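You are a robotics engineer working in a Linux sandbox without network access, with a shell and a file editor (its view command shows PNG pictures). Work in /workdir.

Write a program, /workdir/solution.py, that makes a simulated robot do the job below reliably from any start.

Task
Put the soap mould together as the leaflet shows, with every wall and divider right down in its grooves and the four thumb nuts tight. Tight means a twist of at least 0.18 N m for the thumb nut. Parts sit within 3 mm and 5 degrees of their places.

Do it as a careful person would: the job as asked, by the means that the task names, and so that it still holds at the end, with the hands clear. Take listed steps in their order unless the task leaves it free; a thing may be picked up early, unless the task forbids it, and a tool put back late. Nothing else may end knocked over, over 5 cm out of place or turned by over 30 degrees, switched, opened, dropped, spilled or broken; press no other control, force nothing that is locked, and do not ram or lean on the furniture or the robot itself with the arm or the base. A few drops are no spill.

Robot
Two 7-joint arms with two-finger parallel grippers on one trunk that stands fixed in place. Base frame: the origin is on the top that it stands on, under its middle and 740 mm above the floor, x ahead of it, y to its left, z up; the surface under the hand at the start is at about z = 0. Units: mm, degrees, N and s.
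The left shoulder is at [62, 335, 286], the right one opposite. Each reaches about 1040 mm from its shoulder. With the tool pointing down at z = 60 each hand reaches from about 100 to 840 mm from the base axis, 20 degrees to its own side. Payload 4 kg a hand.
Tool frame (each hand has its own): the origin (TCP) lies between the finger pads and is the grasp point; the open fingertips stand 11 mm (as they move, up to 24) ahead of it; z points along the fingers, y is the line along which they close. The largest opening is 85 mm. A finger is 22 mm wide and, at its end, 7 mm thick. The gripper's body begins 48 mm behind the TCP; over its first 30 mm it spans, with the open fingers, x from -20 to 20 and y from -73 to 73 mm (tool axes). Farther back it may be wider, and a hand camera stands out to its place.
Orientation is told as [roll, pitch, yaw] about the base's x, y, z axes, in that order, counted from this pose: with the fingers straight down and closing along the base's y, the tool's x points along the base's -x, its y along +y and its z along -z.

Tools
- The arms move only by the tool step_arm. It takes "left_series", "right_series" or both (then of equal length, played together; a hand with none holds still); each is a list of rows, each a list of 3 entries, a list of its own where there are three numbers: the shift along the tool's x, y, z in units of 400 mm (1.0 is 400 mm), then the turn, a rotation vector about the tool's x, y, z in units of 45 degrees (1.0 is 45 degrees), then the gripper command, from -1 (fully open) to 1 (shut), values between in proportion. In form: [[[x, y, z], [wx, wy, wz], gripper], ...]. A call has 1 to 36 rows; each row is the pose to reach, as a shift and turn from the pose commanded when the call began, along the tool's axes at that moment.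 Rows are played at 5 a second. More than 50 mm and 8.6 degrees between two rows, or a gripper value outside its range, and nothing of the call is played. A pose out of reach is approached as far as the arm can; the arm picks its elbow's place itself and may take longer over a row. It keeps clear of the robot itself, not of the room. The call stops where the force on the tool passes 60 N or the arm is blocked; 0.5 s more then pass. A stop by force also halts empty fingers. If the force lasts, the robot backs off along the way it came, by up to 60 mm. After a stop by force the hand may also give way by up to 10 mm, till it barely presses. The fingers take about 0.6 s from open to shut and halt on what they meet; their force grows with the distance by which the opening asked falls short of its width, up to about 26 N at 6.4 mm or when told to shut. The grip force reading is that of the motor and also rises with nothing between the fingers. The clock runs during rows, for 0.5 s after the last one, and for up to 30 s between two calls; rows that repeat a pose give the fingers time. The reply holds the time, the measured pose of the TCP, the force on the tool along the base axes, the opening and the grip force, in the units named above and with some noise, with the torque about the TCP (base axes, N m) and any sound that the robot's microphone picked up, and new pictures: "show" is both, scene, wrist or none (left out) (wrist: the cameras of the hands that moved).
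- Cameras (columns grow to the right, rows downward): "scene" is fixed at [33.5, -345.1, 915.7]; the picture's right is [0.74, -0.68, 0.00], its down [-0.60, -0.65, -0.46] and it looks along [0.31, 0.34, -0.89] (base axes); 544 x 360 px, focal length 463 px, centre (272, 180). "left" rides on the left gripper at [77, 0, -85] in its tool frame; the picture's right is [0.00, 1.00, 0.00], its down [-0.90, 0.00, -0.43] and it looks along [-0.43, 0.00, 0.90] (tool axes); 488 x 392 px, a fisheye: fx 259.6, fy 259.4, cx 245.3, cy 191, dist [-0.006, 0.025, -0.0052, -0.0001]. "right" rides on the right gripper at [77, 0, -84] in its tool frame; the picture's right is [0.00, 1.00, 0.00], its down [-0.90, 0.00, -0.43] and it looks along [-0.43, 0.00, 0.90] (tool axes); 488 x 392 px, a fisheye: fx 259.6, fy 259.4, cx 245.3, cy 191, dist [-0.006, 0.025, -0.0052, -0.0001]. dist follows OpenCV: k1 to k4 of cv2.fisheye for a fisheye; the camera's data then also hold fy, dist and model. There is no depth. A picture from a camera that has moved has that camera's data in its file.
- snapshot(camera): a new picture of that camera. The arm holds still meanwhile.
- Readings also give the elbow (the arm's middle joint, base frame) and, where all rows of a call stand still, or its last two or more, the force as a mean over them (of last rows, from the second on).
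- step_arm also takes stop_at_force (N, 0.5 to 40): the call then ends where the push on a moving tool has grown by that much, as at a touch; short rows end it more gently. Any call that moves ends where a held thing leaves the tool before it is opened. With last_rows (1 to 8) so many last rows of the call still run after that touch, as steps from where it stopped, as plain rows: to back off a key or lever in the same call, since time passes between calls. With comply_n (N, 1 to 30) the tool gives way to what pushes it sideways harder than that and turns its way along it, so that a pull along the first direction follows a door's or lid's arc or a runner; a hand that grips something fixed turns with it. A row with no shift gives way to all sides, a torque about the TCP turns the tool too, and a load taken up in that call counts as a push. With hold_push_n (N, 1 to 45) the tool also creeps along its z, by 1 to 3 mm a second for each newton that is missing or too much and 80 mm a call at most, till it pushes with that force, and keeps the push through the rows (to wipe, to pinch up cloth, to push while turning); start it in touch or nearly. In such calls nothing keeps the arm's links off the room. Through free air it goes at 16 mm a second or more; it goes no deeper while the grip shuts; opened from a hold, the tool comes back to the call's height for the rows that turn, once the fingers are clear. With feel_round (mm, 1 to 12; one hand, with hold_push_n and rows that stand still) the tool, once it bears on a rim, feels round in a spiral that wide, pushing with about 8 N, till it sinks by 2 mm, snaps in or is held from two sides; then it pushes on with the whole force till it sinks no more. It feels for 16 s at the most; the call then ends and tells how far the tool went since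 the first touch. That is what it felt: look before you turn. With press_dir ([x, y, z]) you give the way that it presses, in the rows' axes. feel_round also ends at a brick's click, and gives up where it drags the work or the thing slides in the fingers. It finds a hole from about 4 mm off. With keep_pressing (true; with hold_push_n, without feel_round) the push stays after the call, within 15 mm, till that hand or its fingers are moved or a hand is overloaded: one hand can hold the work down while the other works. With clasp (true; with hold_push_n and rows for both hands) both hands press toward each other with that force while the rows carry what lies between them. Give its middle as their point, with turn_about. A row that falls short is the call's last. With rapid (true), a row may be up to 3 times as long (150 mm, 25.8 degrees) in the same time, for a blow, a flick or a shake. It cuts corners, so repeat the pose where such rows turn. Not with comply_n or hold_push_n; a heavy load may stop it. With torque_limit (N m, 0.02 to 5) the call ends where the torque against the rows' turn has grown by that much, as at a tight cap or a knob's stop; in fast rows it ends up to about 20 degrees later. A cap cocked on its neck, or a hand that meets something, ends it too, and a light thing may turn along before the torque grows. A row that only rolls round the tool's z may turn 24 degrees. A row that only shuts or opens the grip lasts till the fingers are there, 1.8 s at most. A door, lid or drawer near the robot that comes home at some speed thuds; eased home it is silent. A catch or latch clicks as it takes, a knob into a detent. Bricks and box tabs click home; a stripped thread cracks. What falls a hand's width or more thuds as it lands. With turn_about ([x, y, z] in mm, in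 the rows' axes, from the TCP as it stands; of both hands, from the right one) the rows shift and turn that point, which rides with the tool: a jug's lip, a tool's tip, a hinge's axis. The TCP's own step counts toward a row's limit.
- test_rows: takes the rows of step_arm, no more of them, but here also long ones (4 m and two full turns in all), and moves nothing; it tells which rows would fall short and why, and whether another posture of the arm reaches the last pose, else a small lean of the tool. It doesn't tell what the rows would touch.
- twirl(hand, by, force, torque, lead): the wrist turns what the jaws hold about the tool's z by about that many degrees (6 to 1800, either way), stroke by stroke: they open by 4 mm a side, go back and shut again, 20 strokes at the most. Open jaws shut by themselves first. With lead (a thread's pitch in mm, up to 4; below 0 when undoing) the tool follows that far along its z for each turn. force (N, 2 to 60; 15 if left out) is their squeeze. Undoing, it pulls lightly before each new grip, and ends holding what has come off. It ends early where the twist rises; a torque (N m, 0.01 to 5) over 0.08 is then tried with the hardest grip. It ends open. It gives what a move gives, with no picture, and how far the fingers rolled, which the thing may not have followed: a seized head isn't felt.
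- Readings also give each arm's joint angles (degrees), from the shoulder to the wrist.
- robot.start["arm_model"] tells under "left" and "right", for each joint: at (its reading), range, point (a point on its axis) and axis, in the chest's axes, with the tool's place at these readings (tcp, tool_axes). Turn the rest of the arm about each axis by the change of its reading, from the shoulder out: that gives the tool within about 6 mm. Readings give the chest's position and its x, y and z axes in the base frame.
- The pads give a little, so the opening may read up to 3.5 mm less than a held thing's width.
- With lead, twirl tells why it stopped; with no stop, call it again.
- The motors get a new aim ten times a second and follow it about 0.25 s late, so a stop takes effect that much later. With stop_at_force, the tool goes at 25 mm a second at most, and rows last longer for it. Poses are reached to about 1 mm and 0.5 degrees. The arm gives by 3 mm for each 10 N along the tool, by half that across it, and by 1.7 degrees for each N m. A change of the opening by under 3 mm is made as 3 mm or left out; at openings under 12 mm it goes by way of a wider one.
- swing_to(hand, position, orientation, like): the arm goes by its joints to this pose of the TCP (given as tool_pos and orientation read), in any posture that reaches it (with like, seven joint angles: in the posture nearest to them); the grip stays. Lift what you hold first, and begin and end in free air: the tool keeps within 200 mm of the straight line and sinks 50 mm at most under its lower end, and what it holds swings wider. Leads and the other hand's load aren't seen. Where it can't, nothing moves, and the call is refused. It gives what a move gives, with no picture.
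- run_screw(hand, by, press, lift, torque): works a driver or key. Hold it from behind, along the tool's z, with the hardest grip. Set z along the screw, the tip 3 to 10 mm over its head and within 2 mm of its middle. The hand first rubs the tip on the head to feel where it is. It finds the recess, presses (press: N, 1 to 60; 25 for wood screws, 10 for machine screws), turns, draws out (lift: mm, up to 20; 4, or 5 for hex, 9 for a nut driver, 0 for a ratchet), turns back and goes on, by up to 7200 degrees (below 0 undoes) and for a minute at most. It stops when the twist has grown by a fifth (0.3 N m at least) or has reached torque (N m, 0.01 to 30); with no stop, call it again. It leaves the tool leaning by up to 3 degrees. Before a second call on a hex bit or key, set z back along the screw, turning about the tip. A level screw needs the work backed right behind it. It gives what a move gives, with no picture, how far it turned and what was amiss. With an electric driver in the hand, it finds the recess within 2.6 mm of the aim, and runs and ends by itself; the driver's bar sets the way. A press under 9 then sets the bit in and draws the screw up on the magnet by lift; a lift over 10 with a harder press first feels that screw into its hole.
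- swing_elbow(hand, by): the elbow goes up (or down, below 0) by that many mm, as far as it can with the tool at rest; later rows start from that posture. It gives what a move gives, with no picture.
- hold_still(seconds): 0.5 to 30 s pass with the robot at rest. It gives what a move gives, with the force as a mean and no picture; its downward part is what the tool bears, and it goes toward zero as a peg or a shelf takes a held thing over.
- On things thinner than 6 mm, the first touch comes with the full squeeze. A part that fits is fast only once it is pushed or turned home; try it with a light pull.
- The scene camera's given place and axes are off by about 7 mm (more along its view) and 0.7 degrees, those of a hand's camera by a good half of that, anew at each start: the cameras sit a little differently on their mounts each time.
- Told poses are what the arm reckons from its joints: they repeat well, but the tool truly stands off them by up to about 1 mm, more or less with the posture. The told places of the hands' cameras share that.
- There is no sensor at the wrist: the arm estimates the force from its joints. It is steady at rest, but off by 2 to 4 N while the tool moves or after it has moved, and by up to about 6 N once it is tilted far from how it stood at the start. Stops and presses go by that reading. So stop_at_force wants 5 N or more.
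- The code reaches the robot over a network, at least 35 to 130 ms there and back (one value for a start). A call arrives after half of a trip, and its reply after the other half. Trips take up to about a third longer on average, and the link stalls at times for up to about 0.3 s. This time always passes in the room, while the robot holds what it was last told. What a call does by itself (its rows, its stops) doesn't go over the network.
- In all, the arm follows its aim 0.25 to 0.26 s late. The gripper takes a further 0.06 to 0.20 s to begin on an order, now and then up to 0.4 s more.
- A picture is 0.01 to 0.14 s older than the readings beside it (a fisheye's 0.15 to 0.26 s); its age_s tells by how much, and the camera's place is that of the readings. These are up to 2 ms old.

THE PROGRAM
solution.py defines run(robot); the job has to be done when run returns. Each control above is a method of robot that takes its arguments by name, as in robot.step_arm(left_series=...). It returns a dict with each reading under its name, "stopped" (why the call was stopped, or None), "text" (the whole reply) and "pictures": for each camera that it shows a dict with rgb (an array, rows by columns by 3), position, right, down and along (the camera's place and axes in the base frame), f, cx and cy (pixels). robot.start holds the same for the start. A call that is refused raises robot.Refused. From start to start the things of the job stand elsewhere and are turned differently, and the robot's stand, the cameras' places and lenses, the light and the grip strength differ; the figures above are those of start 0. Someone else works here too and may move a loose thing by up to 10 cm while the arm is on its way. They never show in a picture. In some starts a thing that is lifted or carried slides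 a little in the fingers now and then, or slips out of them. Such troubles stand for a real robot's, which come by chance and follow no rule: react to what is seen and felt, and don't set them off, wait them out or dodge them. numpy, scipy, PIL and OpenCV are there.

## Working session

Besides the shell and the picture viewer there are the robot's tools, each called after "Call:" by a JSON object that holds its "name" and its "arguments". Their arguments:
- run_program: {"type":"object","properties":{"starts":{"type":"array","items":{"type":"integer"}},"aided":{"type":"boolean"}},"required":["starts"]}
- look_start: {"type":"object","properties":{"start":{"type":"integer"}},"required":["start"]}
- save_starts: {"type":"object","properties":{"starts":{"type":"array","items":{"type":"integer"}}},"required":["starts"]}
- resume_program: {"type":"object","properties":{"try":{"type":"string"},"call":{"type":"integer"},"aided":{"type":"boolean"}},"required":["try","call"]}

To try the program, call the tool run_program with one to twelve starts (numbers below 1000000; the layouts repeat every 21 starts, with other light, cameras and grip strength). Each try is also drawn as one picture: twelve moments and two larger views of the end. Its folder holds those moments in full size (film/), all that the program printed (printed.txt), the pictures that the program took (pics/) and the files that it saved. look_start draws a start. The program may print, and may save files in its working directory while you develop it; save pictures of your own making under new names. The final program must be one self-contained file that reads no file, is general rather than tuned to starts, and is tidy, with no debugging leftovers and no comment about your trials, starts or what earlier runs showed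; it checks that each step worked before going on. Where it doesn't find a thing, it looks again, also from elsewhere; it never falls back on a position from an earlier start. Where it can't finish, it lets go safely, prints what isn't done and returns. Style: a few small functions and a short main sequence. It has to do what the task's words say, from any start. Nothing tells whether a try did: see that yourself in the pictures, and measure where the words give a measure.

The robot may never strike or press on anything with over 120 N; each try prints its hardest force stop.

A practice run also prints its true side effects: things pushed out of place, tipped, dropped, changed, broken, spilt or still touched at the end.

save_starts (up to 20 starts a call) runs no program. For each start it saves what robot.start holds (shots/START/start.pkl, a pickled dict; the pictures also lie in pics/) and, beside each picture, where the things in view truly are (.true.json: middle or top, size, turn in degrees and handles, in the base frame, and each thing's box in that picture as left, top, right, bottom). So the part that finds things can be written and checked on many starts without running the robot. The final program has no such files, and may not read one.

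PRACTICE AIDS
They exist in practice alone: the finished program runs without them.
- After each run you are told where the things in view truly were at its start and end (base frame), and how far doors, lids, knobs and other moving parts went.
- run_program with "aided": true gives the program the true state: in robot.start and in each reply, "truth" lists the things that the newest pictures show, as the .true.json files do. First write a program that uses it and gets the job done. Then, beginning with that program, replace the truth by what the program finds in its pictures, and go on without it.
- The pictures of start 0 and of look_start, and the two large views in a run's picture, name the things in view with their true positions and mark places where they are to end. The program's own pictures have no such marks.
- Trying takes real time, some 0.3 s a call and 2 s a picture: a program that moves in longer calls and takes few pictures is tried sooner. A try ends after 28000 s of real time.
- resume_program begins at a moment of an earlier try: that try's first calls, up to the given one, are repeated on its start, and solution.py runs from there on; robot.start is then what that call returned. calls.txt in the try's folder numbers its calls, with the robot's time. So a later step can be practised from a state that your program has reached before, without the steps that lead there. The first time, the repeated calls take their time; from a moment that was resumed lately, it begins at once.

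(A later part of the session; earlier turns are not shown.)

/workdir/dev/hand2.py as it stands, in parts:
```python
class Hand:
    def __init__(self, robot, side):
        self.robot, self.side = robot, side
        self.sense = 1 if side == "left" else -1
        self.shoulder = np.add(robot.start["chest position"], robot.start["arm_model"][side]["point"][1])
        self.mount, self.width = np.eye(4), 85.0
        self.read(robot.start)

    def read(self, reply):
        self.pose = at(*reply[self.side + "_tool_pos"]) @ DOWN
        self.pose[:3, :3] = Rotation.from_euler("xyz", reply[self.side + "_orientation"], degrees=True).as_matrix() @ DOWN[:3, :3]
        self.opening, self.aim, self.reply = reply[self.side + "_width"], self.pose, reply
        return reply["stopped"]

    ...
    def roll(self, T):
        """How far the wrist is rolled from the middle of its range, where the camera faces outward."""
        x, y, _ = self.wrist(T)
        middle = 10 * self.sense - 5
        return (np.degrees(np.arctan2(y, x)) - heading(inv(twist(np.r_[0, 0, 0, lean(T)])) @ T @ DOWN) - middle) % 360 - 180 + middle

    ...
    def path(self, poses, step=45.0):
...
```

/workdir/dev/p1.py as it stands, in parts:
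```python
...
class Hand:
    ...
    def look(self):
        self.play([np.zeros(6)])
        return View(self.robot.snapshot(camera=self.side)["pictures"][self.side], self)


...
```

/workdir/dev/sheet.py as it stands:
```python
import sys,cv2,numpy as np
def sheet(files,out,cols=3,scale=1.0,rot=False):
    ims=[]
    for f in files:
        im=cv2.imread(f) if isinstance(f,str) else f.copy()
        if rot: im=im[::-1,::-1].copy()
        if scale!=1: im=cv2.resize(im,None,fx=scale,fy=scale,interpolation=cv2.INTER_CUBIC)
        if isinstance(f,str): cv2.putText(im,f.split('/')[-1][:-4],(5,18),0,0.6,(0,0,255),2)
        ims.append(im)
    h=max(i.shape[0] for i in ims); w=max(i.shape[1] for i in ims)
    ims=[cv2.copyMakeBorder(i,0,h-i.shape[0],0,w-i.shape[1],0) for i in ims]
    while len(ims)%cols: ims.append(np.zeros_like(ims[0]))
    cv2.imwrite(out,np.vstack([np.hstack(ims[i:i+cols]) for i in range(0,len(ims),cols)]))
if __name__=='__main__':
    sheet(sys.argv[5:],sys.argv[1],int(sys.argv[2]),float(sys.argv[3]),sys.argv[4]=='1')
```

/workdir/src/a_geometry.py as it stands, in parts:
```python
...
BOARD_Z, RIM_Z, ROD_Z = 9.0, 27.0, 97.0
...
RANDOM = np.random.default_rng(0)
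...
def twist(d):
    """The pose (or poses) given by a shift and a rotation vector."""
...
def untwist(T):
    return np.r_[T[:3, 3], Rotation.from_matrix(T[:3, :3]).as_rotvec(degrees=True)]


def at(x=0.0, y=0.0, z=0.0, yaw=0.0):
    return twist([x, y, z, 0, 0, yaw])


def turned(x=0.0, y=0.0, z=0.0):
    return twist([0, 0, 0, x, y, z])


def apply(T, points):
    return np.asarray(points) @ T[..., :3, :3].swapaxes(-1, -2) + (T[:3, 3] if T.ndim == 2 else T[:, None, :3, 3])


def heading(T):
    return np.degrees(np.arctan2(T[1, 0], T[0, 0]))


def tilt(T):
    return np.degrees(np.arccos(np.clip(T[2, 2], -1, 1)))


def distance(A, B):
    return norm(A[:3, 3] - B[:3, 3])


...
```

```bash
cd /workdir; cat > src/b_shapes.py <<'E'
# ---------------------------------------------------------------- what the parts look like

# Lowest and highest log(red / green), log(green / blue) and log(green), taken relative to the board.
COLOURS = np.array([
    [(0.05, -0.02, 0.3), (0.26, 0.19, 1.6)],     # white liner
    [(0.22, 0.26, -1.0), (0.42, 0.58, 1.1)],     # pale wood
    [(0.42, 0.40, -1.2), (0.68, 0.78, 0.4)],     # orange wood
    [(0.20, 0.08, -2.0), (0.60, 0.45, -0.05)],   # dark wood
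    [(-0.50, 0.00, -1.6), (-0.12, 0.22, 0.8)],   # green
    [(0.28, -0.12, -1.3), (0.70, 0.08, 0.8)],    # pink
    [(0.10, 0.75, -1.2), (0.65, 1.80, 1.0)],     # brass
])
WHITE, PALE, ORANGE, DARK, GREEN, PINK, BRASS = range(len(COLOURS))


class Shape:
    """Solid boxes, and points along the edges, each with its direction and its two faces (normal times width)."""

    def __init__(self, name, size=(0, 0, 0), colour=WHITE, boxes=()):
        self.name, self.size, self.colour = name, np.array(size, float), colour
        self.boxes = np.array(boxes, float).reshape(-1, 2, 3)
        self.edges, self.colours = np.zeros((0, 4, 3)), np.zeros(0, int)

    def add_edge(self, a, b, face, other, colour=None, gap=None):
        a, b = np.array(a, float), np.array(b, float)
        length = norm(b - a)
        n = max(1, round(length / (gap or (5.0 if length > 30 else 1.5))))
        edges = [(a + (b - a) * (i + 1) / (n + 1), (b - a) / length, face, other) for i in range(n)]
        self.edges = np.r_[self.edges, edges]
        self.colours = np.r_[self.colours, [self.colour if colour is None else colour] * n]

    def add_prism(self, corners, heights, width, colour=None, upright=True):
        """The edges round corners that run anticlockwise (clockwise for a hole), at the top and the bottom."""
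        corners = np.array(corners, float)
        sides = np.roll(corners, -1, 0) - corners
        faces = np.c_[sides[:, 1], -sides[:, 0], np.zeros(len(sides))]
        for i, (a, side, face) in enumerate(zip(corners, sides, faces)):
            for z, up in zip(heights, (1, -1)):
                self.add_edge([*a, z], [*(a + side), z], [0, 0, up * width], face / norm(face) * max(1.0, np.ptp(heights)), colour)
            if upright and np.cross(faces[i - 1], face)[2] > 0:
                self.add_edge([*a, heights[0]], [*a, heights[1]], face, faces[i - 1], colour)

    def placed(self, T):
        """The boxes and edges in other axes, turned by right angles."""
        edges = self.edges @ T[:3, :3].T
        edges[:, 0] += T[:3, 3]
        return np.sort(apply(T, self.boxes), axis=1), edges

    def take_in(self, other, slot):
        boxes, edges = other.placed(slot)
        top = edges[:, 0, 2] > boxes[:, 1, 2].max() - 2
        self.boxes, self.edges = np.r_[self.boxes, boxes], np.r_[self.edges, edges[top]]
        self.colours = np.r_[self.colours, other.colours[top]]


def rectangle(a, b):
    return [(-a, -b), (a, -b), (a, b), (-a, b)]


def circle(x, radius, n):
    return [(x + radius * np.cos(a), radius * np.sin(a)) for a in np.arange(n) / abs(n) * 2 * np.pi]


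def plate(name, size, colour, notches, depth, facing=0):
    """A plate with notches (place, width) in its +y face or, facing 90 or -90, in its top or bottom."""
    a, b, c = np.abs(apply(turned(x=facing), size)) / 2
    cuts = [-a, *[x + side * width / 2 for x, width in notches for side in (-1, 1)], a]
    teeth = list(zip(cuts[::2], cuts[1::2]))
    shape = Shape(name, size, colour, [((-a, -b, -c), (a, b - depth, c))] + [((x0, b - depth - 1, -c), (x1, b, c)) for x0, x1 in teeth])
    outline = [p for x0, x1 in teeth[::-1] for p in ((x1, b - depth), (x1, b), (x0, b), (x0, b - depth))]
    shape.add_prism([(-a, -b), (a, -b)] + outline[1:-1], (c, -c), 2 * b)
    shape.boxes, shape.edges = shape.placed(turned(x=facing))
    point, along = shape.edges[:, 0], shape.edges[:, 1]
    point[(point[:, 2] > size[2] / 2 - 0.1) & (abs(along[:, 1]) > 0.9) & (abs(point[:, 0]) < a - 1), 2] -= 1.5  # chamfers
    return shape


def clamp_bar():
    shape = Shape("clamp bar", (216, 24, 12), DARK, [((-108, -12, -6), (108, 12, 6))])
    shape.add_prism(rectangle(108, 12), (6, -6), 24)
    for x in (-94, 94):
        shape.add_prism(circle(x, 4.0, 16)[::-1], (6, -6), 8, upright=False)
    return shape


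def thumb_nut():
    shape = Shape("thumb nut", (28, 28, 16), BRASS, [((-12.5, -6, -8), (12.5, 6, 8)), ((-6, -12.5, -8), (6, 12.5, 8)), ((-9.7, -9.7, -8), (9.7, 9.7, 8))])
    shape.add_prism(circle(0, 14.0, 32), (8, -8), 28, upright=False)
    shape.add_prism(circle(0, 3.3, 12)[::-1], (8, -8), 10, upright=False)
    return shape


RODS = [(94, 104), (94, -104), (-94, 104), (-94, -104)]


def mould_base():
    """The origin is the middle of the liner, level with the rim."""
    rods = [((x - 3, y - 3, 0), (x + 3, y + 3, ROD_Z - RIM_Z)) for x, y in RODS]
    shape = Shape("base", (220, 270, 0), WHITE, [((-110, -135, BOARD_Z - RIM_Z), (110, 135, 0))] + rods)
    shape.add_prism(rectangle(63.4, 97.4), (0,), 100, upright=False)
    shape.add_prism(rectangle(110, 135), (0,), 30, PALE, upright=False)
    return shape


def fingertips(opening):
    """How far the fingertips stand ahead of the tool's origin."""
    return 24 - 13 * (max(opening, 0) / 85) ** 2.4


def gripper(opening):
    tip, y = fingertips(opening), max(opening, 0) / 2
    finger = np.array([((-11, y, tip - 7), (11, y + 7, tip)), ((-11, y, tip - 41), (11, y + 13, tip - 6)),
                       ((-14, y, tip - 53), (14, y + 30, tip - 40)), ((-20, min(y, 10 + y / 3), -55), (20, min(73, y + 42), tip - 52))])
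    body = [((-20, -73, -100), (20, 73, -50)), ((-40, -40, -160), (40, 40, -99)), ((-48, -48, -350), (48, 48, -159)), ((40, -15, -125), (100, 15, -78))]
    return Shape("hand", boxes=[*finger, *np.sort(finger * [1, -1, 1], axis=1), *body])


LONG_WALL = plate("long wall", (246, 14, 50), PALE, [(-104, 12.8), (-50, 4.8), (0, 4.8), (50, 4.8), (104, 12.8)], 4)
END_WALL = plate("end wall", (135, 12, 50), ORANGE, [(0, 4.8)], 4)
LONG_DIVIDER = plate("long divider", (203, 4, 42), GREEN, [(-50, 4.8), (0, 4.8), (50, 4.8)], 21, 90)
SHORT_DIVIDER = plate("short divider", (135, 4, 42), PINK, [(0, 4.8)], 21, -90)
BAR, NUT = clamp_bar(), thumb_nut()


E
cat > src/c_vision.py <<'E'
# ---------------------------------------------------------------- finding things in pictures

class View:
    """A picture from a hand's camera."""

    def __init__(self, picture, hand):
        self.data, self.hand, self.rgb = picture, hand, picture["rgb"]
        self.told = camera_pose(picture)
        self.tool, self.opening = self.told @ inv(hand.camera), hand.opening

    @property
    def pose(self):
        return self.told @ self.hand.mount

    def spread(self, angle):
        return angle * np.polyval([*self.data["dist"][::-1], 1], angle ** 2).astype(angle.dtype)

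    def pixels(self, points):
        """Where points that are given in the camera's axes fall in the picture."""
        r = np.hypot(points[..., 0], points[..., 1]) + 1e-6
        gain = self.spread(np.arctan2(r, points[..., 2])) / r
        d = self.data
        return np.stack([d["f"] * gain * points[..., 0] + d["cx"], d["fy"] * gain * points[..., 1] + d["cy"]], -1)

    def project(self, points):
        return self.pixels(apply(inv(self.pose), points))

    def rays(self, pixels):
        xy = (pixels - [self.data["cx"], self.data["cy"]]) / [self.data["f"], self.data["fy"]]
        r, table = norm(xy, axis=-1, keepdims=True) + 1e-9, np.linspace(0, 1.5, 150)
        angle = np.interp(r, self.spread(table), table)
        return np.concatenate([xy / r * np.sin(angle), np.cos(angle)], -1) @ self.pose[:3, :3].T

    def inside(self, pixels):
        off = pixels - np.float32(self.rgb.shape[1::-1]) / 2
        return (abs(off[..., 0]) < self.rgb.shape[1] / 2 - 5) & (abs(off[..., 1]) < self.rgb.shape[0] / 2 - 5) & ((off ** 2).sum(-1) < 275 ** 2)

    def cast(self, rays, solids):
        """How many of its own lengths each ray goes before it meets a solid or the hand."""
        nearest = np.full(len(rays), np.inf)
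        for shape, T in [*solids, (gripper(self.opening), self.tool)]:
            eye, local = apply(inv(T), self.pose[:3, 3]), (rays @ T[:3, :3] + 1e-9).T
            for low, high in shape.boxes:
                a, b = (low + 0.3 - eye)[:, None] / local, (high - 0.3 - eye)[:, None] / local
                near, far = np.minimum(a, b).max(0), np.maximum(a, b).min(0)
                nearest = np.where((0 < near) & (near < far), np.minimum(near, nearest), nearest)
        return nearest

    def depths(self, solids):
        """The distance to the solids, for each block of 4 x 4 pixels."""
        grid = np.stack(np.meshgrid(np.arange(1.5, self.rgb.shape[1], 4), np.arange(1.5, self.rgb.shape[0], 4)), -1)
        return self.cast(self.rays(grid).reshape(-1, 3), solids).reshape(grid.shape[:2])

    def tints(self):
        r, g, b = np.log(cv2.GaussianBlur(self.rgb.astype(np.float32), (0, 0), 0.6) + 4).transpose(2, 0, 1)
        return np.stack([r - g, g - b, g], -1)

    @cached_property
    def colours(self):
        """For each colour, how well each pixel has it (0 to 255)."""
        tints = self.tints() - self.hand.board_tint
        misses = [(np.maximum(low - tints, tints - high) / [0.05, 0.06, 0.2]).max(-1) for low, high in COLOURS]
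        return np.uint8(255 * np.clip(1 - np.array(misses), 0, 1))

    @cached_property
    def outlines(self):
        """Which pixels lie on an edge, and which way the edge runs."""
        smooth = cv2.GaussianBlur(self.rgb.astype(np.float32), (0, 0), 0.8)
        dx, dy = (cv2.Sobel(smooth, cv2.CV_32F, i, 1 - i) for i in (1, 0))
        channel = (dx ** 2 + dy ** 2).argmax(-1)[..., None]
        dx, dy = (np.take_along_axis(d, channel, -1)[..., 0] for d in (dx, dy))
        return cv2.Canny(np.int16(dx), np.int16(dy), 22, 40, L2gradient=True) > 0, np.float16(np.arctan2(dx, -dy) % np.pi)

    @cached_property
    def edge_gaps(self):
        """For eight directions, the distance (in eighths of a pixel) to the nearest edge that runs that way."""
        edge, angle = self.outlines
        others = [~edge | (abs((angle - k * np.pi / 8 + np.pi / 2) % np.pi - np.pi / 2) > 0.33) for k in range(8)]
        return np.uint8([np.minimum(8 * cv2.distanceTransform(np.uint8(o), cv2.DIST_L2, 3), 255) for o in others])

    def trace(self, points, directions, reach):
        """The edge nearest to each point, to a fraction of a pixel: its place, its normal and its strength."""
        start = self.project(points)
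        along = self.project(points + 0.5 * directions) - start
        along /= norm(along, axis=1, keepdims=True) + 1e-9
        across = along[:, ::-1] * [-1, 1]
        steps = np.arange(-reach - 1, reach + 1.01, 0.25)
        lines = [np.float32(start[:, None] + across[:, None] * steps[:, None] + k * along[:, None]) for k in (-1.2, 0, 1.2)]
        profile = sum(cv2.remap(np.float32(self.rgb), line, None, cv2.INTER_CUBIC) for line in lines) / 3
        slope, steps = norm(profile[:, 4:] - profile[:, :-4], axis=2), steps[3:-3]
        before, here, after = slope[:, :-2], slope[:, 1:-1], slope[:, 2:]
        peaks = here * (here >= before) * (here >= after)
        best = np.arange(len(points)), (peaks * np.exp(-0.5 * (steps / reach) ** 2)).argmax(1)
        offset = steps[best[1]] + np.clip(0.125 * (before - after)[best] / ((before - 2 * here + after)[best] - 1e-9), -0.25, 0.25)
        return start + across * offset[:, None], across, peaks[best]


def camera_pose(picture):
    T = at(*picture["position"])
    T[:3, :3] = Rotation.from_matrix(np.transpose([picture[axis] for axis in ("right", "down", "along")])).as_matrix()
    return T


def face_widths(edges, eyes):
    """How wide, in pixels, the two faces at each edge point look from each eye; below zero for a face turned away."""
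    sight = eyes[..., None, :] - edges[:, 0]
    scale = 260 / (sight ** 2).sum(-1)
    return (sight * edges[:, 2]).sum(-1) * scale, (sight * edges[:, 3]).sum(-1) * scale


def match(shape, T, view, reach, solids):
    """The shape's edge points that are in sight, the edges found near them, and how far to trust each."""
    points, eye = apply(T, shape.edges[:, 0]), view.pose[:3, 3]
    widths = np.array(face_widths(shape.edges, apply(inv(T), eye)))
    seen = (widths.max(0) > 0) & view.inside(view.project(points))
    seen[seen] = view.cast(points[seen] - eye, [(shape, T), *solids]) > 0.995
    if not seen.any():
        return np.zeros((0, 3)), np.zeros((0, 2)), np.zeros((0, 2)), np.zeros(0), np.zeros(0)
    found, across, strength = view.trace(points[seen], shape.edges[seen, 1] @ T[:3, :3].T, reach)
    crowded = ((widths > 0.5) & (widths < 2.5)).any(0)[seen]
    return shape.edges[seen, 0], found, across, np.where(crowded, 0.2, 1.0), np.clip((strength - 3) / 12, 0, 1)


def robust_solve(residuals, weights, spread, scale):
    x = np.zeros(len(spread))
    start = residuals(x)
    slopes = np.stack([(residuals(0.01 * e) - start) / 0.01 for e in np.eye(len(x))], 1)
    prior = np.diag(np.maximum(spread, 1e-5) ** -2.0)
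    for _ in range(8):
        w = weights / (1 + ((start + slopes @ x) / scale) ** 2)
        x = -np.linalg.solve(slopes.T @ (slopes * w[:, None]) + prior, slopes.T @ (w * start))
    return x, start + slopes @ x


def fit(shape, T, views, spread, solids=(), reaches=(3, 2, 1.5), calibrate=False):
    """Fits the pose, and if asked the camera's mount too, to the edges. Also tells what share of them was found."""
    hand, quality = views[0].hand, 0.0
    for reach in reaches:
        found = [match(shape, T, view, reach, solids) for view in views]
        trust, strength = (np.concatenate([m[i] for m in found]) for i in (3, 4))
        if len(trust) < 8:
            return T, 0.0

        def residuals(x):
            moved = [inv(view.pose @ twist(x[6:])) @ T @ twist(x[:6]) for view in views]
            return np.concatenate([((view.pixels(apply(M, m[0])) - m[1]) * m[2]).sum(1) for view, M, m in zip(views, moved, found)])

        x, left = robust_solve(residuals, trust * strength, np.r_[spread, np.repeat([5.0, 1.0], 3) * calibrate], reach / 4)
        T, quality = T @ twist(x[:6]), np.average(strength * (abs(left) < 0.8), weights=trust)
        if calibrate:
            hand.mount = hand.mount @ twist(x[6:])
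    return T, quality


def likeness(shape, poses, views, depths, blur, count=120):
    """How well the shape's edges and colours show at each pose: up to 1, and below 0 for poses that are belied."""
    chosen = np.unique(np.linspace(0, len(shape.edges) - 1, count).astype(int))
    edges, colours = np.float32(shape.edges[chosen]), shape.colours[chosen]
    inward = -2 * (edges[:, 2:] / norm(edges[:, 2:], axis=2, keepdims=True)).sum(1)
    points = np.concatenate([edges[:, 0], edges[:, 0] + edges[:, 1], edges[:, 0] + inward])
    total, seen, facing = np.zeros((3, len(poses)))
    for view, depth in zip(views, depths):
        local = np.float32(inv(view.pose) @ poses)
        turn, shift = local[:, :3, :3], local[:, None, :3, 3]
        spots = points @ turn.swapaxes(1, 2) + shift
        pixel, ahead, inner = np.split(view.pixels(spots), 3, axis=1)
        front = np.maximum(*face_widths(edges, -(shift @ turn)[:, 0])) > 0
        visible = front & view.inside(pixel) & view.inside(inner)
        (u, v), (iu, iv) = (np.moveaxis((p * visible[..., None] + 0.5).astype(int), -1, 0) for p in (pixel, inner))
        visible &= norm(spots[:, :len(edges)], axis=2) < depth[v // 4, u // 4] - 2
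        way = np.rint(np.arctan2(ahead[..., 1] - pixel[..., 1], ahead[..., 0] - pixel[..., 0]) * 8 / np.pi).astype(int) % 8
        edge = 1 / (1 + (view.edge_gaps[way, v, u] / (8 * blur)) ** 2)
        colour = view.colours[colours, iv, iu] / 255
        total += (visible * (0.5 * colour + edge * (0.3 + 0.9 * colour) - 0.7)).sum(1)
        seen, facing = seen + visible.sum(1), facing + front.sum(1)
    return total / (seen + 0.15 * facing / np.sqrt(len(views)) + 1)


def climb(shape, poses, views, depths, spread, rounds=12, tries=40):
    """Improves each pose by random steps that get smaller."""
    for blur, scale in zip(np.geomspace(4, 1.2, rounds), np.geomspace(1, 0.15, rounds)):
        size = (len(poses), tries, 6)
        steps = RANDOM.normal(size=size) * RANDOM.choice([0, 0.25, 1], size) * spread * scale
        steps[:, 0] = 0
        options = poses[:, None] @ twist(steps)
        scores = likeness(shape, options.reshape(-1, 4, 4), views, depths, blur).reshape(size[:2])
        poses = options[np.arange(len(poses)), scores.argmax(1)]
    return poses, scores.max(1)


def guesses(shape, view, depth, stances):
    """Turns and shifts each stance so that one of its edges lies along an edge in the picture next to its colour."""
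    edge, angle = view.outlines
    v, u = np.nonzero(edge & (cv2.dilate(view.colours[shape.colour], np.ones((5, 5))) > 200))
    pixels = np.c_[u, v]
    rays = view.rays(pixels)
    floor = view.pose[:3, 3] + rays * (view.pose[2, 3] / np.maximum(-rays[:, 2:], 0.01))
    usable = np.flatnonzero(view.inside(pixels) & (depth[v // 4, u // 4] > 100) & (norm(floor - view.pose[:3, 3], axis=1) < 1.5 * view.pose[2, 3]))
    if not len(usable):
        return stances[:0]
    i = RANDOM.choice(usable, len(stances))
    edges = RANDOM.choice(shape.edges[shape.colours == shape.colour], len(stances)) @ stances[:, :3, :3].swapaxes(1, 2)
    point, way = edges[:, 0] + stances[:, :3, 3], np.float32(angle[v[i], u[i]])
    here, ahead = (view.pose[:3, 3] + r * (point[:, 2:] - view.pose[2, 3]) / r[:, 2:] for r in (rays[i], view.rays(pixels[i] + np.c_[np.cos(way), np.sin(way)])))
    yaw = np.degrees(np.arctan2(*(ahead - here).T[1::-1]) - np.arctan2(*edges[:, 1].T[1::-1])) + RANDOM.choice([0, 180], len(i))
    return twist(np.c_[here, np.zeros((len(i), 2)), yaw]) @ twist(np.c_[-point, np.zeros((len(i), 3))]) @ stances


def search(shape, views, solids, stances, spread, count=1):
    """The best poses of the shape among the known solids, at most count of them, each with its score."""
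    depths = [view.depths(solids) for view in views]
    poses = np.concatenate([guesses(shape, view, depth, part) for view, depth, part in zip(views, depths, np.array_split(stances, len(views)))])
    if not len(poses):
        return []
    poses = distinct(shape, poses, likeness(shape, poses, views, depths, 4, 40), 6 + 4 * count, 0.4)[0]
    return list(zip(*distinct(shape, *climb(shape, poses, views, depths, spread), count, 0.7)))


def distinct(shape, poses, scores, count, apart):
    """The best poses that do not lie within one another."""
    chosen, free = [], np.ones(len(poses), bool)
    while free.any() and len(chosen) < count:
        chosen.append(np.flatnonzero(free)[scores[free].argmax()])
        free &= (abs(apply(inv(poses[chosen[-1]]), poses[:, :3, 3])) > apart * np.maximum(shape.size, 20)).any(1)
    return poses[chosen], scores[chosen]


E
cat > dev/off.py <<'E'
import sys,pickle,time,glob
sys.path.insert(0,'/workdir/dev')
for f in sorted(glob.glob('/workdir/src/[a-c]_*.py')): exec(compile(open(f).read(),f,'exec'))
from sheet import sheet
np.set_printoptions(suppress=True,linewidth=200,precision=2)
KIND={s.name:s for s in (LONG_WALL,END_WALL,LONG_DIVIDER,SHORT_DIVIDER,BAR,NUT)}
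def truth_pose(t):
    yaw=t.get('yaw',0)+(90 if t['name'] in('clamp bar','mould base') else 0)
    if t['name']=='mould base': return at(*t['centre'][:2],RIM_Z,(yaw+90)%180-90)
    return at(*t['centre'],yaw)
def show(T): return np.r_[T[:3,3],heading(T),tilt(T)].round(1)
class H:
    def __init__(s,l): s.camera=inv(l['tool'])@camera_pose(l['pic']); s.mount=np.eye(4); s.opening=85
def views_of(log):
    hands={}; out=[]
    for l in log:
        if 'pic' not in l or 'side' not in l: continue
        if l['side'] not in hands:
            ls=[m for m in log if m.get('side')==l['side']]; hands[l['side']]=h=H(l)
            h.camera=h.camera@twist(np.median([untwist(inv(h.camera)@inv(m['tool'])@camera_pose(m['pic'])) for m in ls],0))
            if 'mount' in ls[-1]: h.mount=ls[-1]['mount']
        h=hands[l['side']]; h.opening=l['opening']; v=View(l['pic'],h); v.l=l; v.tag=l['tag']; v.side=l['side']; out.append(v)
    for side,h in hands.items():
        t=np.concatenate([v.tints()[:200:4,::4].reshape(-1,3) for v in out if v.side==side][:6]); h.board_tint=np.median(t[(t[:,0]<-0.04)&(t[:,2]>3.7)],0)
    return hands,out
def draw(v,items,scale=1,solids=()):
    im=cv2.resize(v.rgb[...,::-1],None,fx=scale,fy=scale,interpolation=cv2.INTER_CUBIC)
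    for k,(s,T) in enumerate(items):
        m=match(s,T,v,1.5,solids); p=v.project(apply(T,m[0]))
        for q,f,n,st in zip(p,m[1],m[2],m[4]):
            cv2.circle(im,tuple(np.int32((q+.5)*scale)),1 if scale>1 else 0,(0,255,0) if abs((q-f)@n)<.8 and st>.5 else (0,0,255),-1)
    return im
E
cat > dev/s1.py <<'E'
exec(open('/workdir/dev/off.py').read())
for d in sys.argv[1:]:
    log=pickle.load(open(d+'/log.pkl','rb')); hands,vs=views_of(log); tr=log[0]['truth']
    sv=[v for v in vs if v.tag=='survey']; t0=time.time()
    B=mould_base()
    (base,sc),=search(B,sv,[],np.tile(at(z=RIM_Z),(1500,1,1)),np.array([10,10,0,0,0,4.]))
    tb=truth_pose([t for t in tr if t['name']=='mould base'][0]); out='%s base %s %.2f %.1fs'%(d,untwist(inv(tb)@base)[[0,1]],sc,time.time()-t0)
    for side in hands:
        base,q=fit(B,base,[v for v in vs if v.tag=='cal' and v.side==side],(20,20,0,0,0,10),reaches=(12,8,5,3,2,1.5),calibrate=True); out+=' | %s %.2f'%(untwist(inv(tb)@base)[[0,1]],q)
    print(out)
    for s,n,z in ((LONG_WALL,2,34),(END_WALL,2,34),(LONG_DIVIDER,1,30),(SHORT_DIVIDER,3,30),(BAR,2,25),(NUT,4,17)):
        t0=time.time(); res=search(s,sv,[(B,base)],np.tile(at(z=z),(4000,1,1)),np.array([s.size[0]/12+2,3,0,0,0,400/s.size[0]]),n+1); out=''
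        for T,sc in res:
            t=min([t for t in tr if t['name']==s.name],key=lambda t:distance(truth_pose(t),T)); e=untwist(inv(truth_pose(t))@T)
            out+=' [%.2f %s]'%(sc,'%.0f %.0f %.0f'%(e[0],e[1],abs(e[5])) if s is not NUT else '%.0f t%d'%(norm(e[:2]),t['tilt']))
        print('  %-14s %.1fs'%(s.name,time.time()-t0),out)
E
python3 dev/s1.py runs/010_start{0,3,9}
```

```text
runs/010_start0 base [2.25 8.05] 0.33 3.8s | [-0.04  1.  ] 0.97 | [-0.58 -0.28] 1.00
  long wall      3.6s  [0.33 100 -176 90] [0.26 158 -191 92] [0.23 156 5 90]
  end wall       3.6s  [0.31 2 -0 0] [0.26 1 1 1] [0.18 24 234 90]
  long divider   2.8s  [0.31 1 1 180] [0.00 288 -133 111]
  short divider  4.3s  [0.28 -1 -0 0] [0.21 -0 -1 179] [0.15 1 -0 180] [0.02 200 267 37]
  clamp bar      3.7s  [0.57 0 -0 0] [0.56 1 -0 0] [0.22 310 344 14]
  thumb nut      5.2s  [0.00 223 t0] [0.00 135 t0] [-0.00 276 t90] [-0.04 282 t90] [-0.05 3 t0]
runs/010_start3 base [2.42 1.23] 0.59 3.7s | [-0.5   0.42] 0.96 | [0.76 0.94] 1.00
  long wall      3.8s  [0.25 165 -197 90] [0.21 -1 0 180] [0.20 163 272 89]
  end wall       3.9s  [0.30 1 1 0] [0.06 -0 -1 180] [0.05 289 628 57]
  long divider   2.7s  [0.16 -1 -1 0] [-0.33 -0 14 15]
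  short divider  4.5s  [0.21 1 1 0] [0.18 1 2 180] [0.17 -2 -0 180] [-0.33 21 -22 159]
  clamp bar      3.7s  [0.54 0 2 0] [0.53 0 1 0] [0.11 371 766 103]
  thumb nut      5.2s  [0.00 232 t0] [0.00 267 t0] [-0.09 3 t0] [-0.11 1 t0] [-0.24 4 t44]
runs/010_start9 base [-0.69  2.51] 0.34 3.7s | [0.33 0.6 ] 1.00 | [-0.38 -0.84] 1.00
  long wall      3.7s  [0.35 0 0 0] [0.28 103 -177 89] [0.23 158 -325 91]
  end wall       3.7s  [0.24 3 -1 179] [0.22 1 2 180] [0.20 23 246 90]
  long divider   2.9s  [0.28 -0 -0 180] [0.00 320 -340 150]
  short divider  4.4s  [0.36 -1 0 179] [0.21 -0 -1 1] [0.17 -2 -1 180] [0.00 324 -286 134]
  clamp bar      3.6s  [0.51 -1 -1 180] [0.50 -1 -1 180] [0.12 303 320 160]
  thumb nut      5.1s  [0.15 0 t0] [0.08 92 t0] [0.07 294 t90] [0.06 122 t52] [0.05 281 t52]
```

```bash
cd /workdir; cat > dev/s2.py <<'E'
exec(open('/workdir/dev/off.py').read())
log=pickle.load(open(sys.argv[1]+'/log.pkl','rb')); hands,vs=views_of(log); tr=log[0]['truth']
B=mould_base(); base=truth_pose([t for t in tr if t['name']=='mould base'][0])
for side in hands: base,q=fit(B,base,[v for v in vs if v.tag=='cal' and v.side==side],(20,20,0,0,0,10),reaches=(12,8,5,3,2,1.5),calibrate=True)
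sv=[v for v in vs if v.tag=='survey']; items=[(KIND[t['name']],truth_pose(t)) for t in tr if t['name'] in KIND]
pal=np.array([(255,255,255),(120,200,220),(0,100,255),(40,40,120),(0,200,0),(255,0,255),(0,255,255)])
ims=[]
for i in map(int,sys.argv[2:]):
    v=sv[i]; ims.append(draw(v,items,1,items))
    c=(pal[v.colours.argmax(0)]*(v.colours.max(0)[...,None]/255)).astype(np.uint8); ims.append(c)
    e=np.uint8(v.outlines[0])*255; ims.append(np.dstack([e,e,np.maximum(e,100*np.uint8(cv2.resize(np.uint8(v.depths(items+[(B,base)])<1000),None,fx=4,fy=4,interpolation=0)))]))
sheet(ims,'v/t.png',3,1)
print([h.board_tint for h in hands.values()])
E
python3 dev/s2.py runs/010_start0 1 2
```

```text
[array([-0.13, -0.04,  5.2 ], dtype=float32), array([-0.11, -0.03,  4.88], dtype=float32)]
```

View /workdir/v/t.png

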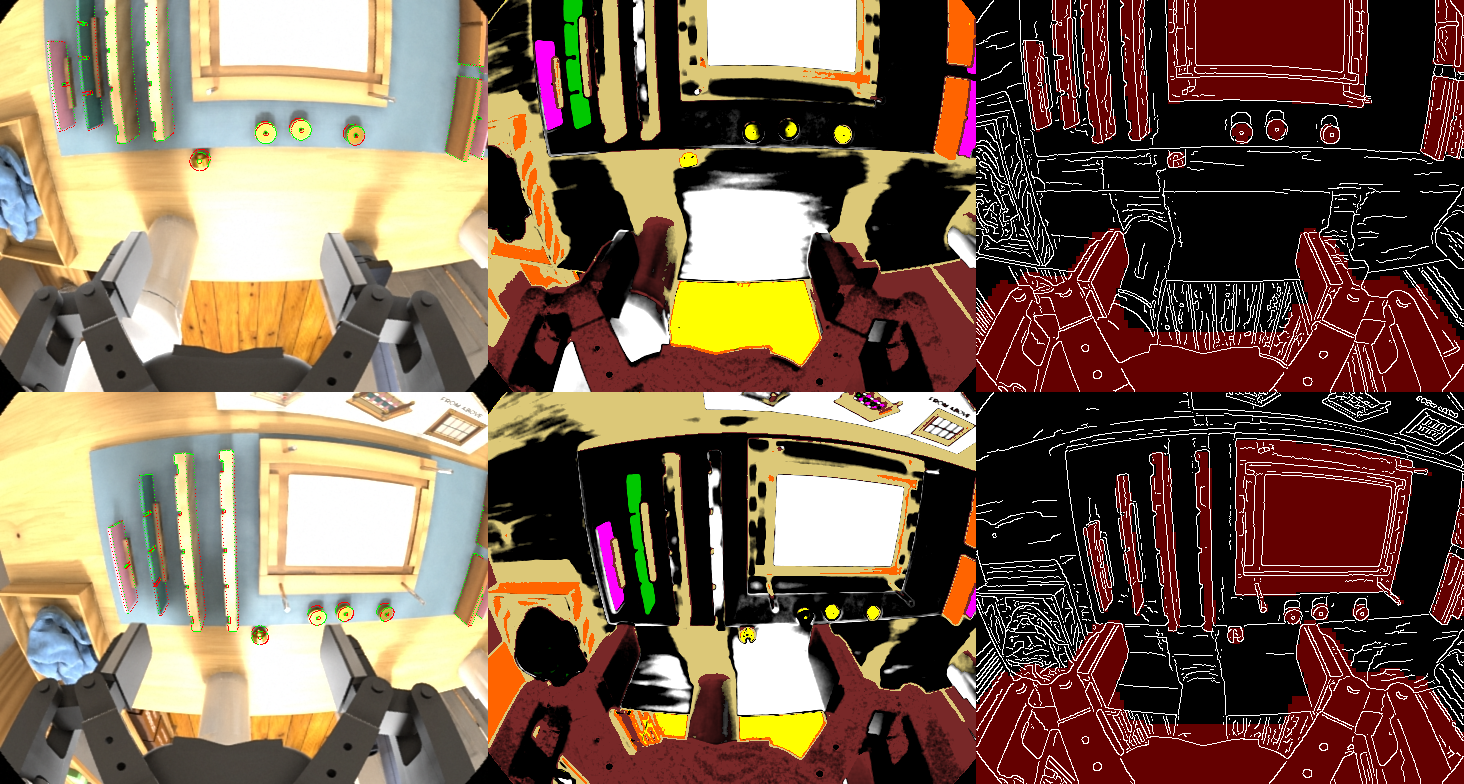

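```bash
cd /workdir; python3 - <<'E'
s=open('src/c_vision.py').read()
a=s.index('    @cached_property\n    def colours'); b=s.index('    @cached_property\n    def outlines')
s=s[:a]+'''    @cached_property
    def colours(self):
        """For each colour, how well each pixel has it (0 to 255). In glare, pixels may be redder than they look."""
        tints = self.tints() - self.hand.board_tint
        glare = (self.rgb > 243) * np.float32([0.25, 0.6, 0.3])
        misses = [(np.maximum(low - tints - glare, tints - high) / [0.05, 0.06, 0.2]).max(-1) for low, high in COLOURS]
        return np.uint8(255 * np.clip(1 - np.array(misses), 0, 1))

'''+s[b:]
a=s.index('def likeness'); b=s.index('def climb')
s=s[:a]+'''def likeness(shape, poses, views, depths, blur, count=100):
    """How well the shape's edges and colours show at each pose: up to 1, and below 0 for poses that are belied."""
    length = np.cumsum(norm(shape.edges[:, 1], axis=1) ** shape.evenness)
    chosen = np.unique(np.searchsorted(length, np.linspace(0, length[-1], count)))
    edges, colours = np.float32(shape.edges[chosen]), shape.colours[chosen]
    widths = norm(edges[:, 2:], axis=2, keepdims=True)
    inset = (edges[:, 2:] / widths * np.minimum(3, widths[:, ::-1] / 2)).sum(1)
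    points = np.concatenate([edges[:, 0], edges[:, 0] + edges[:, 1], edges[:, 0] - inset])
    total, seen = np.zeros((2, len(poses)))
    for view, depth in zip(views, depths):
        sight = view.pose[:3, 3] - poses[:, :3, 3]
        steep = sight[:, 2] / norm(sight, axis=1)
        i = np.flatnonzero(steep > 0.6)
        local = np.float32(inv(view.pose) @ poses[i])
        turn, shift = local[:, :3, :3], local[:, None, :3, 3]
        spots = points @ turn.swapaxes(1, 2) + shift
        pixel, ahead, inner = np.split(view.pixels(spots), 3, axis=1)
        faces = np.array(face_widths(edges, -(shift @ turn)[:, 0]))
        visible = (faces.max(0) > 0) & view.inside(pixel) & view.inside(inner)
        (u, v), (iu, iv) = (np.moveaxis((p * visible[..., None] + 0.5).astype(int), -1, 0) for p in (pixel, inner))
        visible &= norm(spots[:, :len(edges)], axis=2) < depth[v // 4, u // 4] - 2
        way = np.rint(np.arctan2(ahead[..., 1] - pixel[..., 1], ahead[..., 0] - pixel[..., 0]) * 8 / np.pi).astype(int) % 8
        edge = 1 / (1 + (view.edge_gaps[way, v, u] / (8 * blur)) ** 2)
        colour = view.colours[colours, iv, iu] / 255
        weight = visible * np.where(faces.min(0) > 0, 0.4, 1.0) * steep[i, None] ** 3
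        total[i] += (weight * (0.5 * colour + edge * (0.3 + 0.9 * colour) - 0.7)).sum(1)
        seen[i] += weight.sum(1)
    return total / (seen + 0.1 * len(edges))


'''.replace(' ** shape.evenness',' ** 0.7')+s[b:]
s=s.replace('''    if not len(poses):
        return []
    poses = distinct(shape, poses, likeness(shape, poses, views, depths, 4, 40), 6 + 4 * count, 0.4)[0]
    return list(zip(*distinct(shape, *climb(shape, poses, views, depths, spread), count, 0.7)))
''','''    poses = poses[np.argsort(-likeness(shape, poses, views, depths, 4, 40))[:600]]
    poses = poses[clearance(shape.boxes[:1], poses, solids) > -6]
    if not len(poses):
        return []
    poses = distinct(shape, poses, -np.arange(len(poses)), 6 + 4 * count, 0.4)[0]
    poses, scores = climb(shape, poses, views, depths, spread)
    return list(zip(*distinct(shape, poses, scores - (clearance(shape.boxes[:1], poses, solids) < -3), count, 0.7)))
''')
s=s.replace("shape.edges[seen, 1] @ T[:3, :3].T, reach)","shape.edges[seen, 1] @ T[:3, :3].T / 4, reach)").replace("points + 0.5 * directions","points + directions")
open('src/c_vision.py','w').write(s)
s=open('src/b_shapes.py').read()
s=s.replace("(b - a) / length, face, other)","(b - a) / n, face, other)").replace(", colour=None, gap=None):",", colour=None):").replace("(gap or (5.0 if length > 30 else 1.5))","(5.0 if length > 30 else 1.5)")
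s=s.replace("(abs(along[:, 1]) > 0.9)","(abs(along[:, 1]) > 0.1)").replace("each with its direction and","each with the step to the next and")
s=s.replace('''LONG_WALL = plate(''','''def clearance(boxes, poses, solids):
    """For each pose of the boxes, a lower bound of their distance from the solids; below zero where they overlap."""
    gaps = np.full(len(poses), np.inf)
    middle, half = boxes.mean(1), np.ptp(boxes, axis=1) / 2
    for shape, T in solids:
        local = inv(T) @ poses
        own, other = local[:, :3, :3].swapaxes(1, 2), np.broadcast_to(np.eye(3), (len(poses), 3, 3))
        axes = np.concatenate([own, other, np.cross(own[:, :, None], other[:, None]).reshape(-1, 9, 3)], 1)
        length = norm(axes, axis=2, keepdims=True)
        axes = np.where(length > 0.05, axes / (length + 1e-9), [0, 0, 1]).swapaxes(1, 2)
        places, reaches = apply(local, middle) @ axes, half @ abs(own @ axes)
        for low, high in shape.boxes:
            apart = abs(places - ((low + high) / 2 @ axes)[:, None]) - reaches - ((high - low) / 2 @ abs(axes))[:, None]
            gaps = np.minimum(gaps, apart.max(2).min(1))
    return gaps


LONG_WALL = plate(''')
open('src/b_shapes.py','w').write(s)
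E
python3 dev/s1.py runs/010_start{0,3,9} & python3 dev/s1.py runs/010_start{2,4,6}; wait
```

```text
runs/010_start2 base [-3.4  -0.46] 0.64 3.2s | [-0.07 -0.22] 1.00 | [-2.  -0.3] 0.99
  long wall      2.3s  [0.47 0 0 0] [0.38 156 -246 90] [0.28 155 -47 90]
  end wall       1.6s  [0.41 2 0 0] [0.34 0 -1 0] [0.09 -4 -780 90]
  long divider   1.7s  [0.32 -1 0 180] [0.00 334 -352 167]
  short divider  2.8s  [0.56 -0 -0 0] [0.40 -2 -0 180] [0.37 -1 0 179] [0.00 229 285 9]
  clamp bar      2.3s  [0.69 -1 -0 0] [0.67 -2 -0 0] [0.25 178 246 90]
  thumb nut      2.0s  [0.30 2 t0] [0.25 1 t0] [0.22 2 t0] [0.19 2 t0] [0.17 309 t0]
runs/010_start4 base [0.07 3.38] 0.51 3.0s | [ 0.63 -0.3 ] 1.00 | [-0.2  -2.24] 1.00
  long wall      2.3s  [0.45 1 1 0] [0.44 1 2 0] [0.26 162 -317 90]
  end wall       1.6s  [0.35 -0 -2 180] [0.16 2 1 180] [0.15 -8 -782 89]
  long divider   1.6s  [0.13 1 1 0] [-0.40 -4 -14 169]
  short divider  2.4s  [0.51 0 3 180] [0.35 -1 -1 179] [0.32 -1 -1 0] [-0.17 4 -311 90]
  clamp bar      2.1s  [0.68 -1 -1 180] [0.63 -1 -1 0] [0.11 -288 -273 38]
  thumb nut      1.2s  [0.13 1 t0] [0.11 1 t0] [0.09 3 t0] [-0.10 5 t44]
runs/010_start6 base [ 0.1  -1.43] 0.54 3.0s | [-1.36  0.09] 1.00 | [ 0.19 -1.08] 1.00
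  long wall      2.1s  [0.43 -1 0 0] [0.41 -1 -0 180] [0.17 155 -81 90]
  end wall       1.7s  [0.39 1 0 0] [0.35 -0 -1 0] [0.13 -3 -785 90]
  long divider   1.7s  [0.27 -1 -0 180] [0.00 333 -337 164]
  short divider  2.9s  [0.50 -2 0 0] [0.36 -1 0 0] [0.32 -1 -0 1] [0.01 -2 -325 92]
  clamp bar      2.2s  [0.68 -1 -0 0] [0.67 -1 -0 0] [0.16 -407 -190 89]
  thumb nut      1.9s  [0.22 1 t0] [0.17 1 t0] [0.16 1 t0] [0.15 292 t0] [0.15 1 t0]
runs/010_start0 base [2.27 7.69] 0.58 3.1s | [-0.04  1.  ] 0.97 | [-0.58 -0.28] 1.00
  long wall      2.3s  [0.46 0 1 0] [0.34 155 -195 90] [0.33 157 -7 90]
  end wall       1.6s  [0.41 1 1 0] [0.35 1 -1 180] [0.13 -7 -794 90]
  long divider   1.7s  [0.34 0 1 180] [0.00 330 -331 165]
  short divider  2.9s  [0.52 1 2 0] [0.38 -0 -1 1] [0.38 -1 -0 0] [0.13 18 333 90]
  clamp bar      2.2s  [0.66 -0 -1 180] [0.65 -0 -1 0] [0.20 181 366 89]
  thumb nut      2.2s  [0.27 2 t0] [0.25 1 t0] [0.23 2 t0] [0.12 307 t0] [0.12 280 t90]
runs/010_start3 base [2.92 1.7 ] 0.58 3.2s | [-0.5   0.42] 0.96 | [0.76 0.94] 1.00
  long wall      2.2s  [0.38 -2 -0 0] [0.33 165 -198 90] [0.30 -0 0 180]
  end wall       1.7s  [0.46 1 1 0] [0.18 0 -2 179] [0.14 -6 -862 89]
  long divider   1.7s  [0.23 -1 -0 180] [-0.37 -1 20 167]
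  short divider  2.2s  [0.44 -2 0 180] [0.36 1 1 0] [0.35 1 2 0] [-0.18 15 -317 90]
  clamp bar      2.1s  [0.64 1 1 180] [0.64 1 2 0] [0.12 172 414 90]
  thumb nut      2.0s  [-0.06 3 t0] [-0.08 1 t0] [-0.13 5 t44] [-0.14 5 t50] [-0.34 567 t0]
runs/010_start9 base [-0.73  2.67] 0.35 3.0s | [0.33 0.6 ] 1.00 | [-0.38 -0.84] 1.00
  long wall      2.2s  [0.50 0 -0 0] [0.41 0 -0 0] [0.33 156 -260 91]
  end wall       1.6s  [0.32 2 2 180] [0.29 2 -2 180] [0.13 5 -835 89]
  long divider   1.8s  [0.34 -1 -0 180] [0.00 336 -296 170]
  short divider  2.9s  [0.50 -0 1 0] [0.36 -2 -1 180] [0.35 -2 -1 179] [0.06 16 340 90]
  clamp bar      2.1s  [0.67 -1 -1 0] [0.64 -2 -1 0] [0.14 310 344 169]
  thumb nut      2.0s  [0.26 1 t0] [0.20 0 t0] [0.17 283 t52] [0.16 265 t90] [0.10 269 t90]
```

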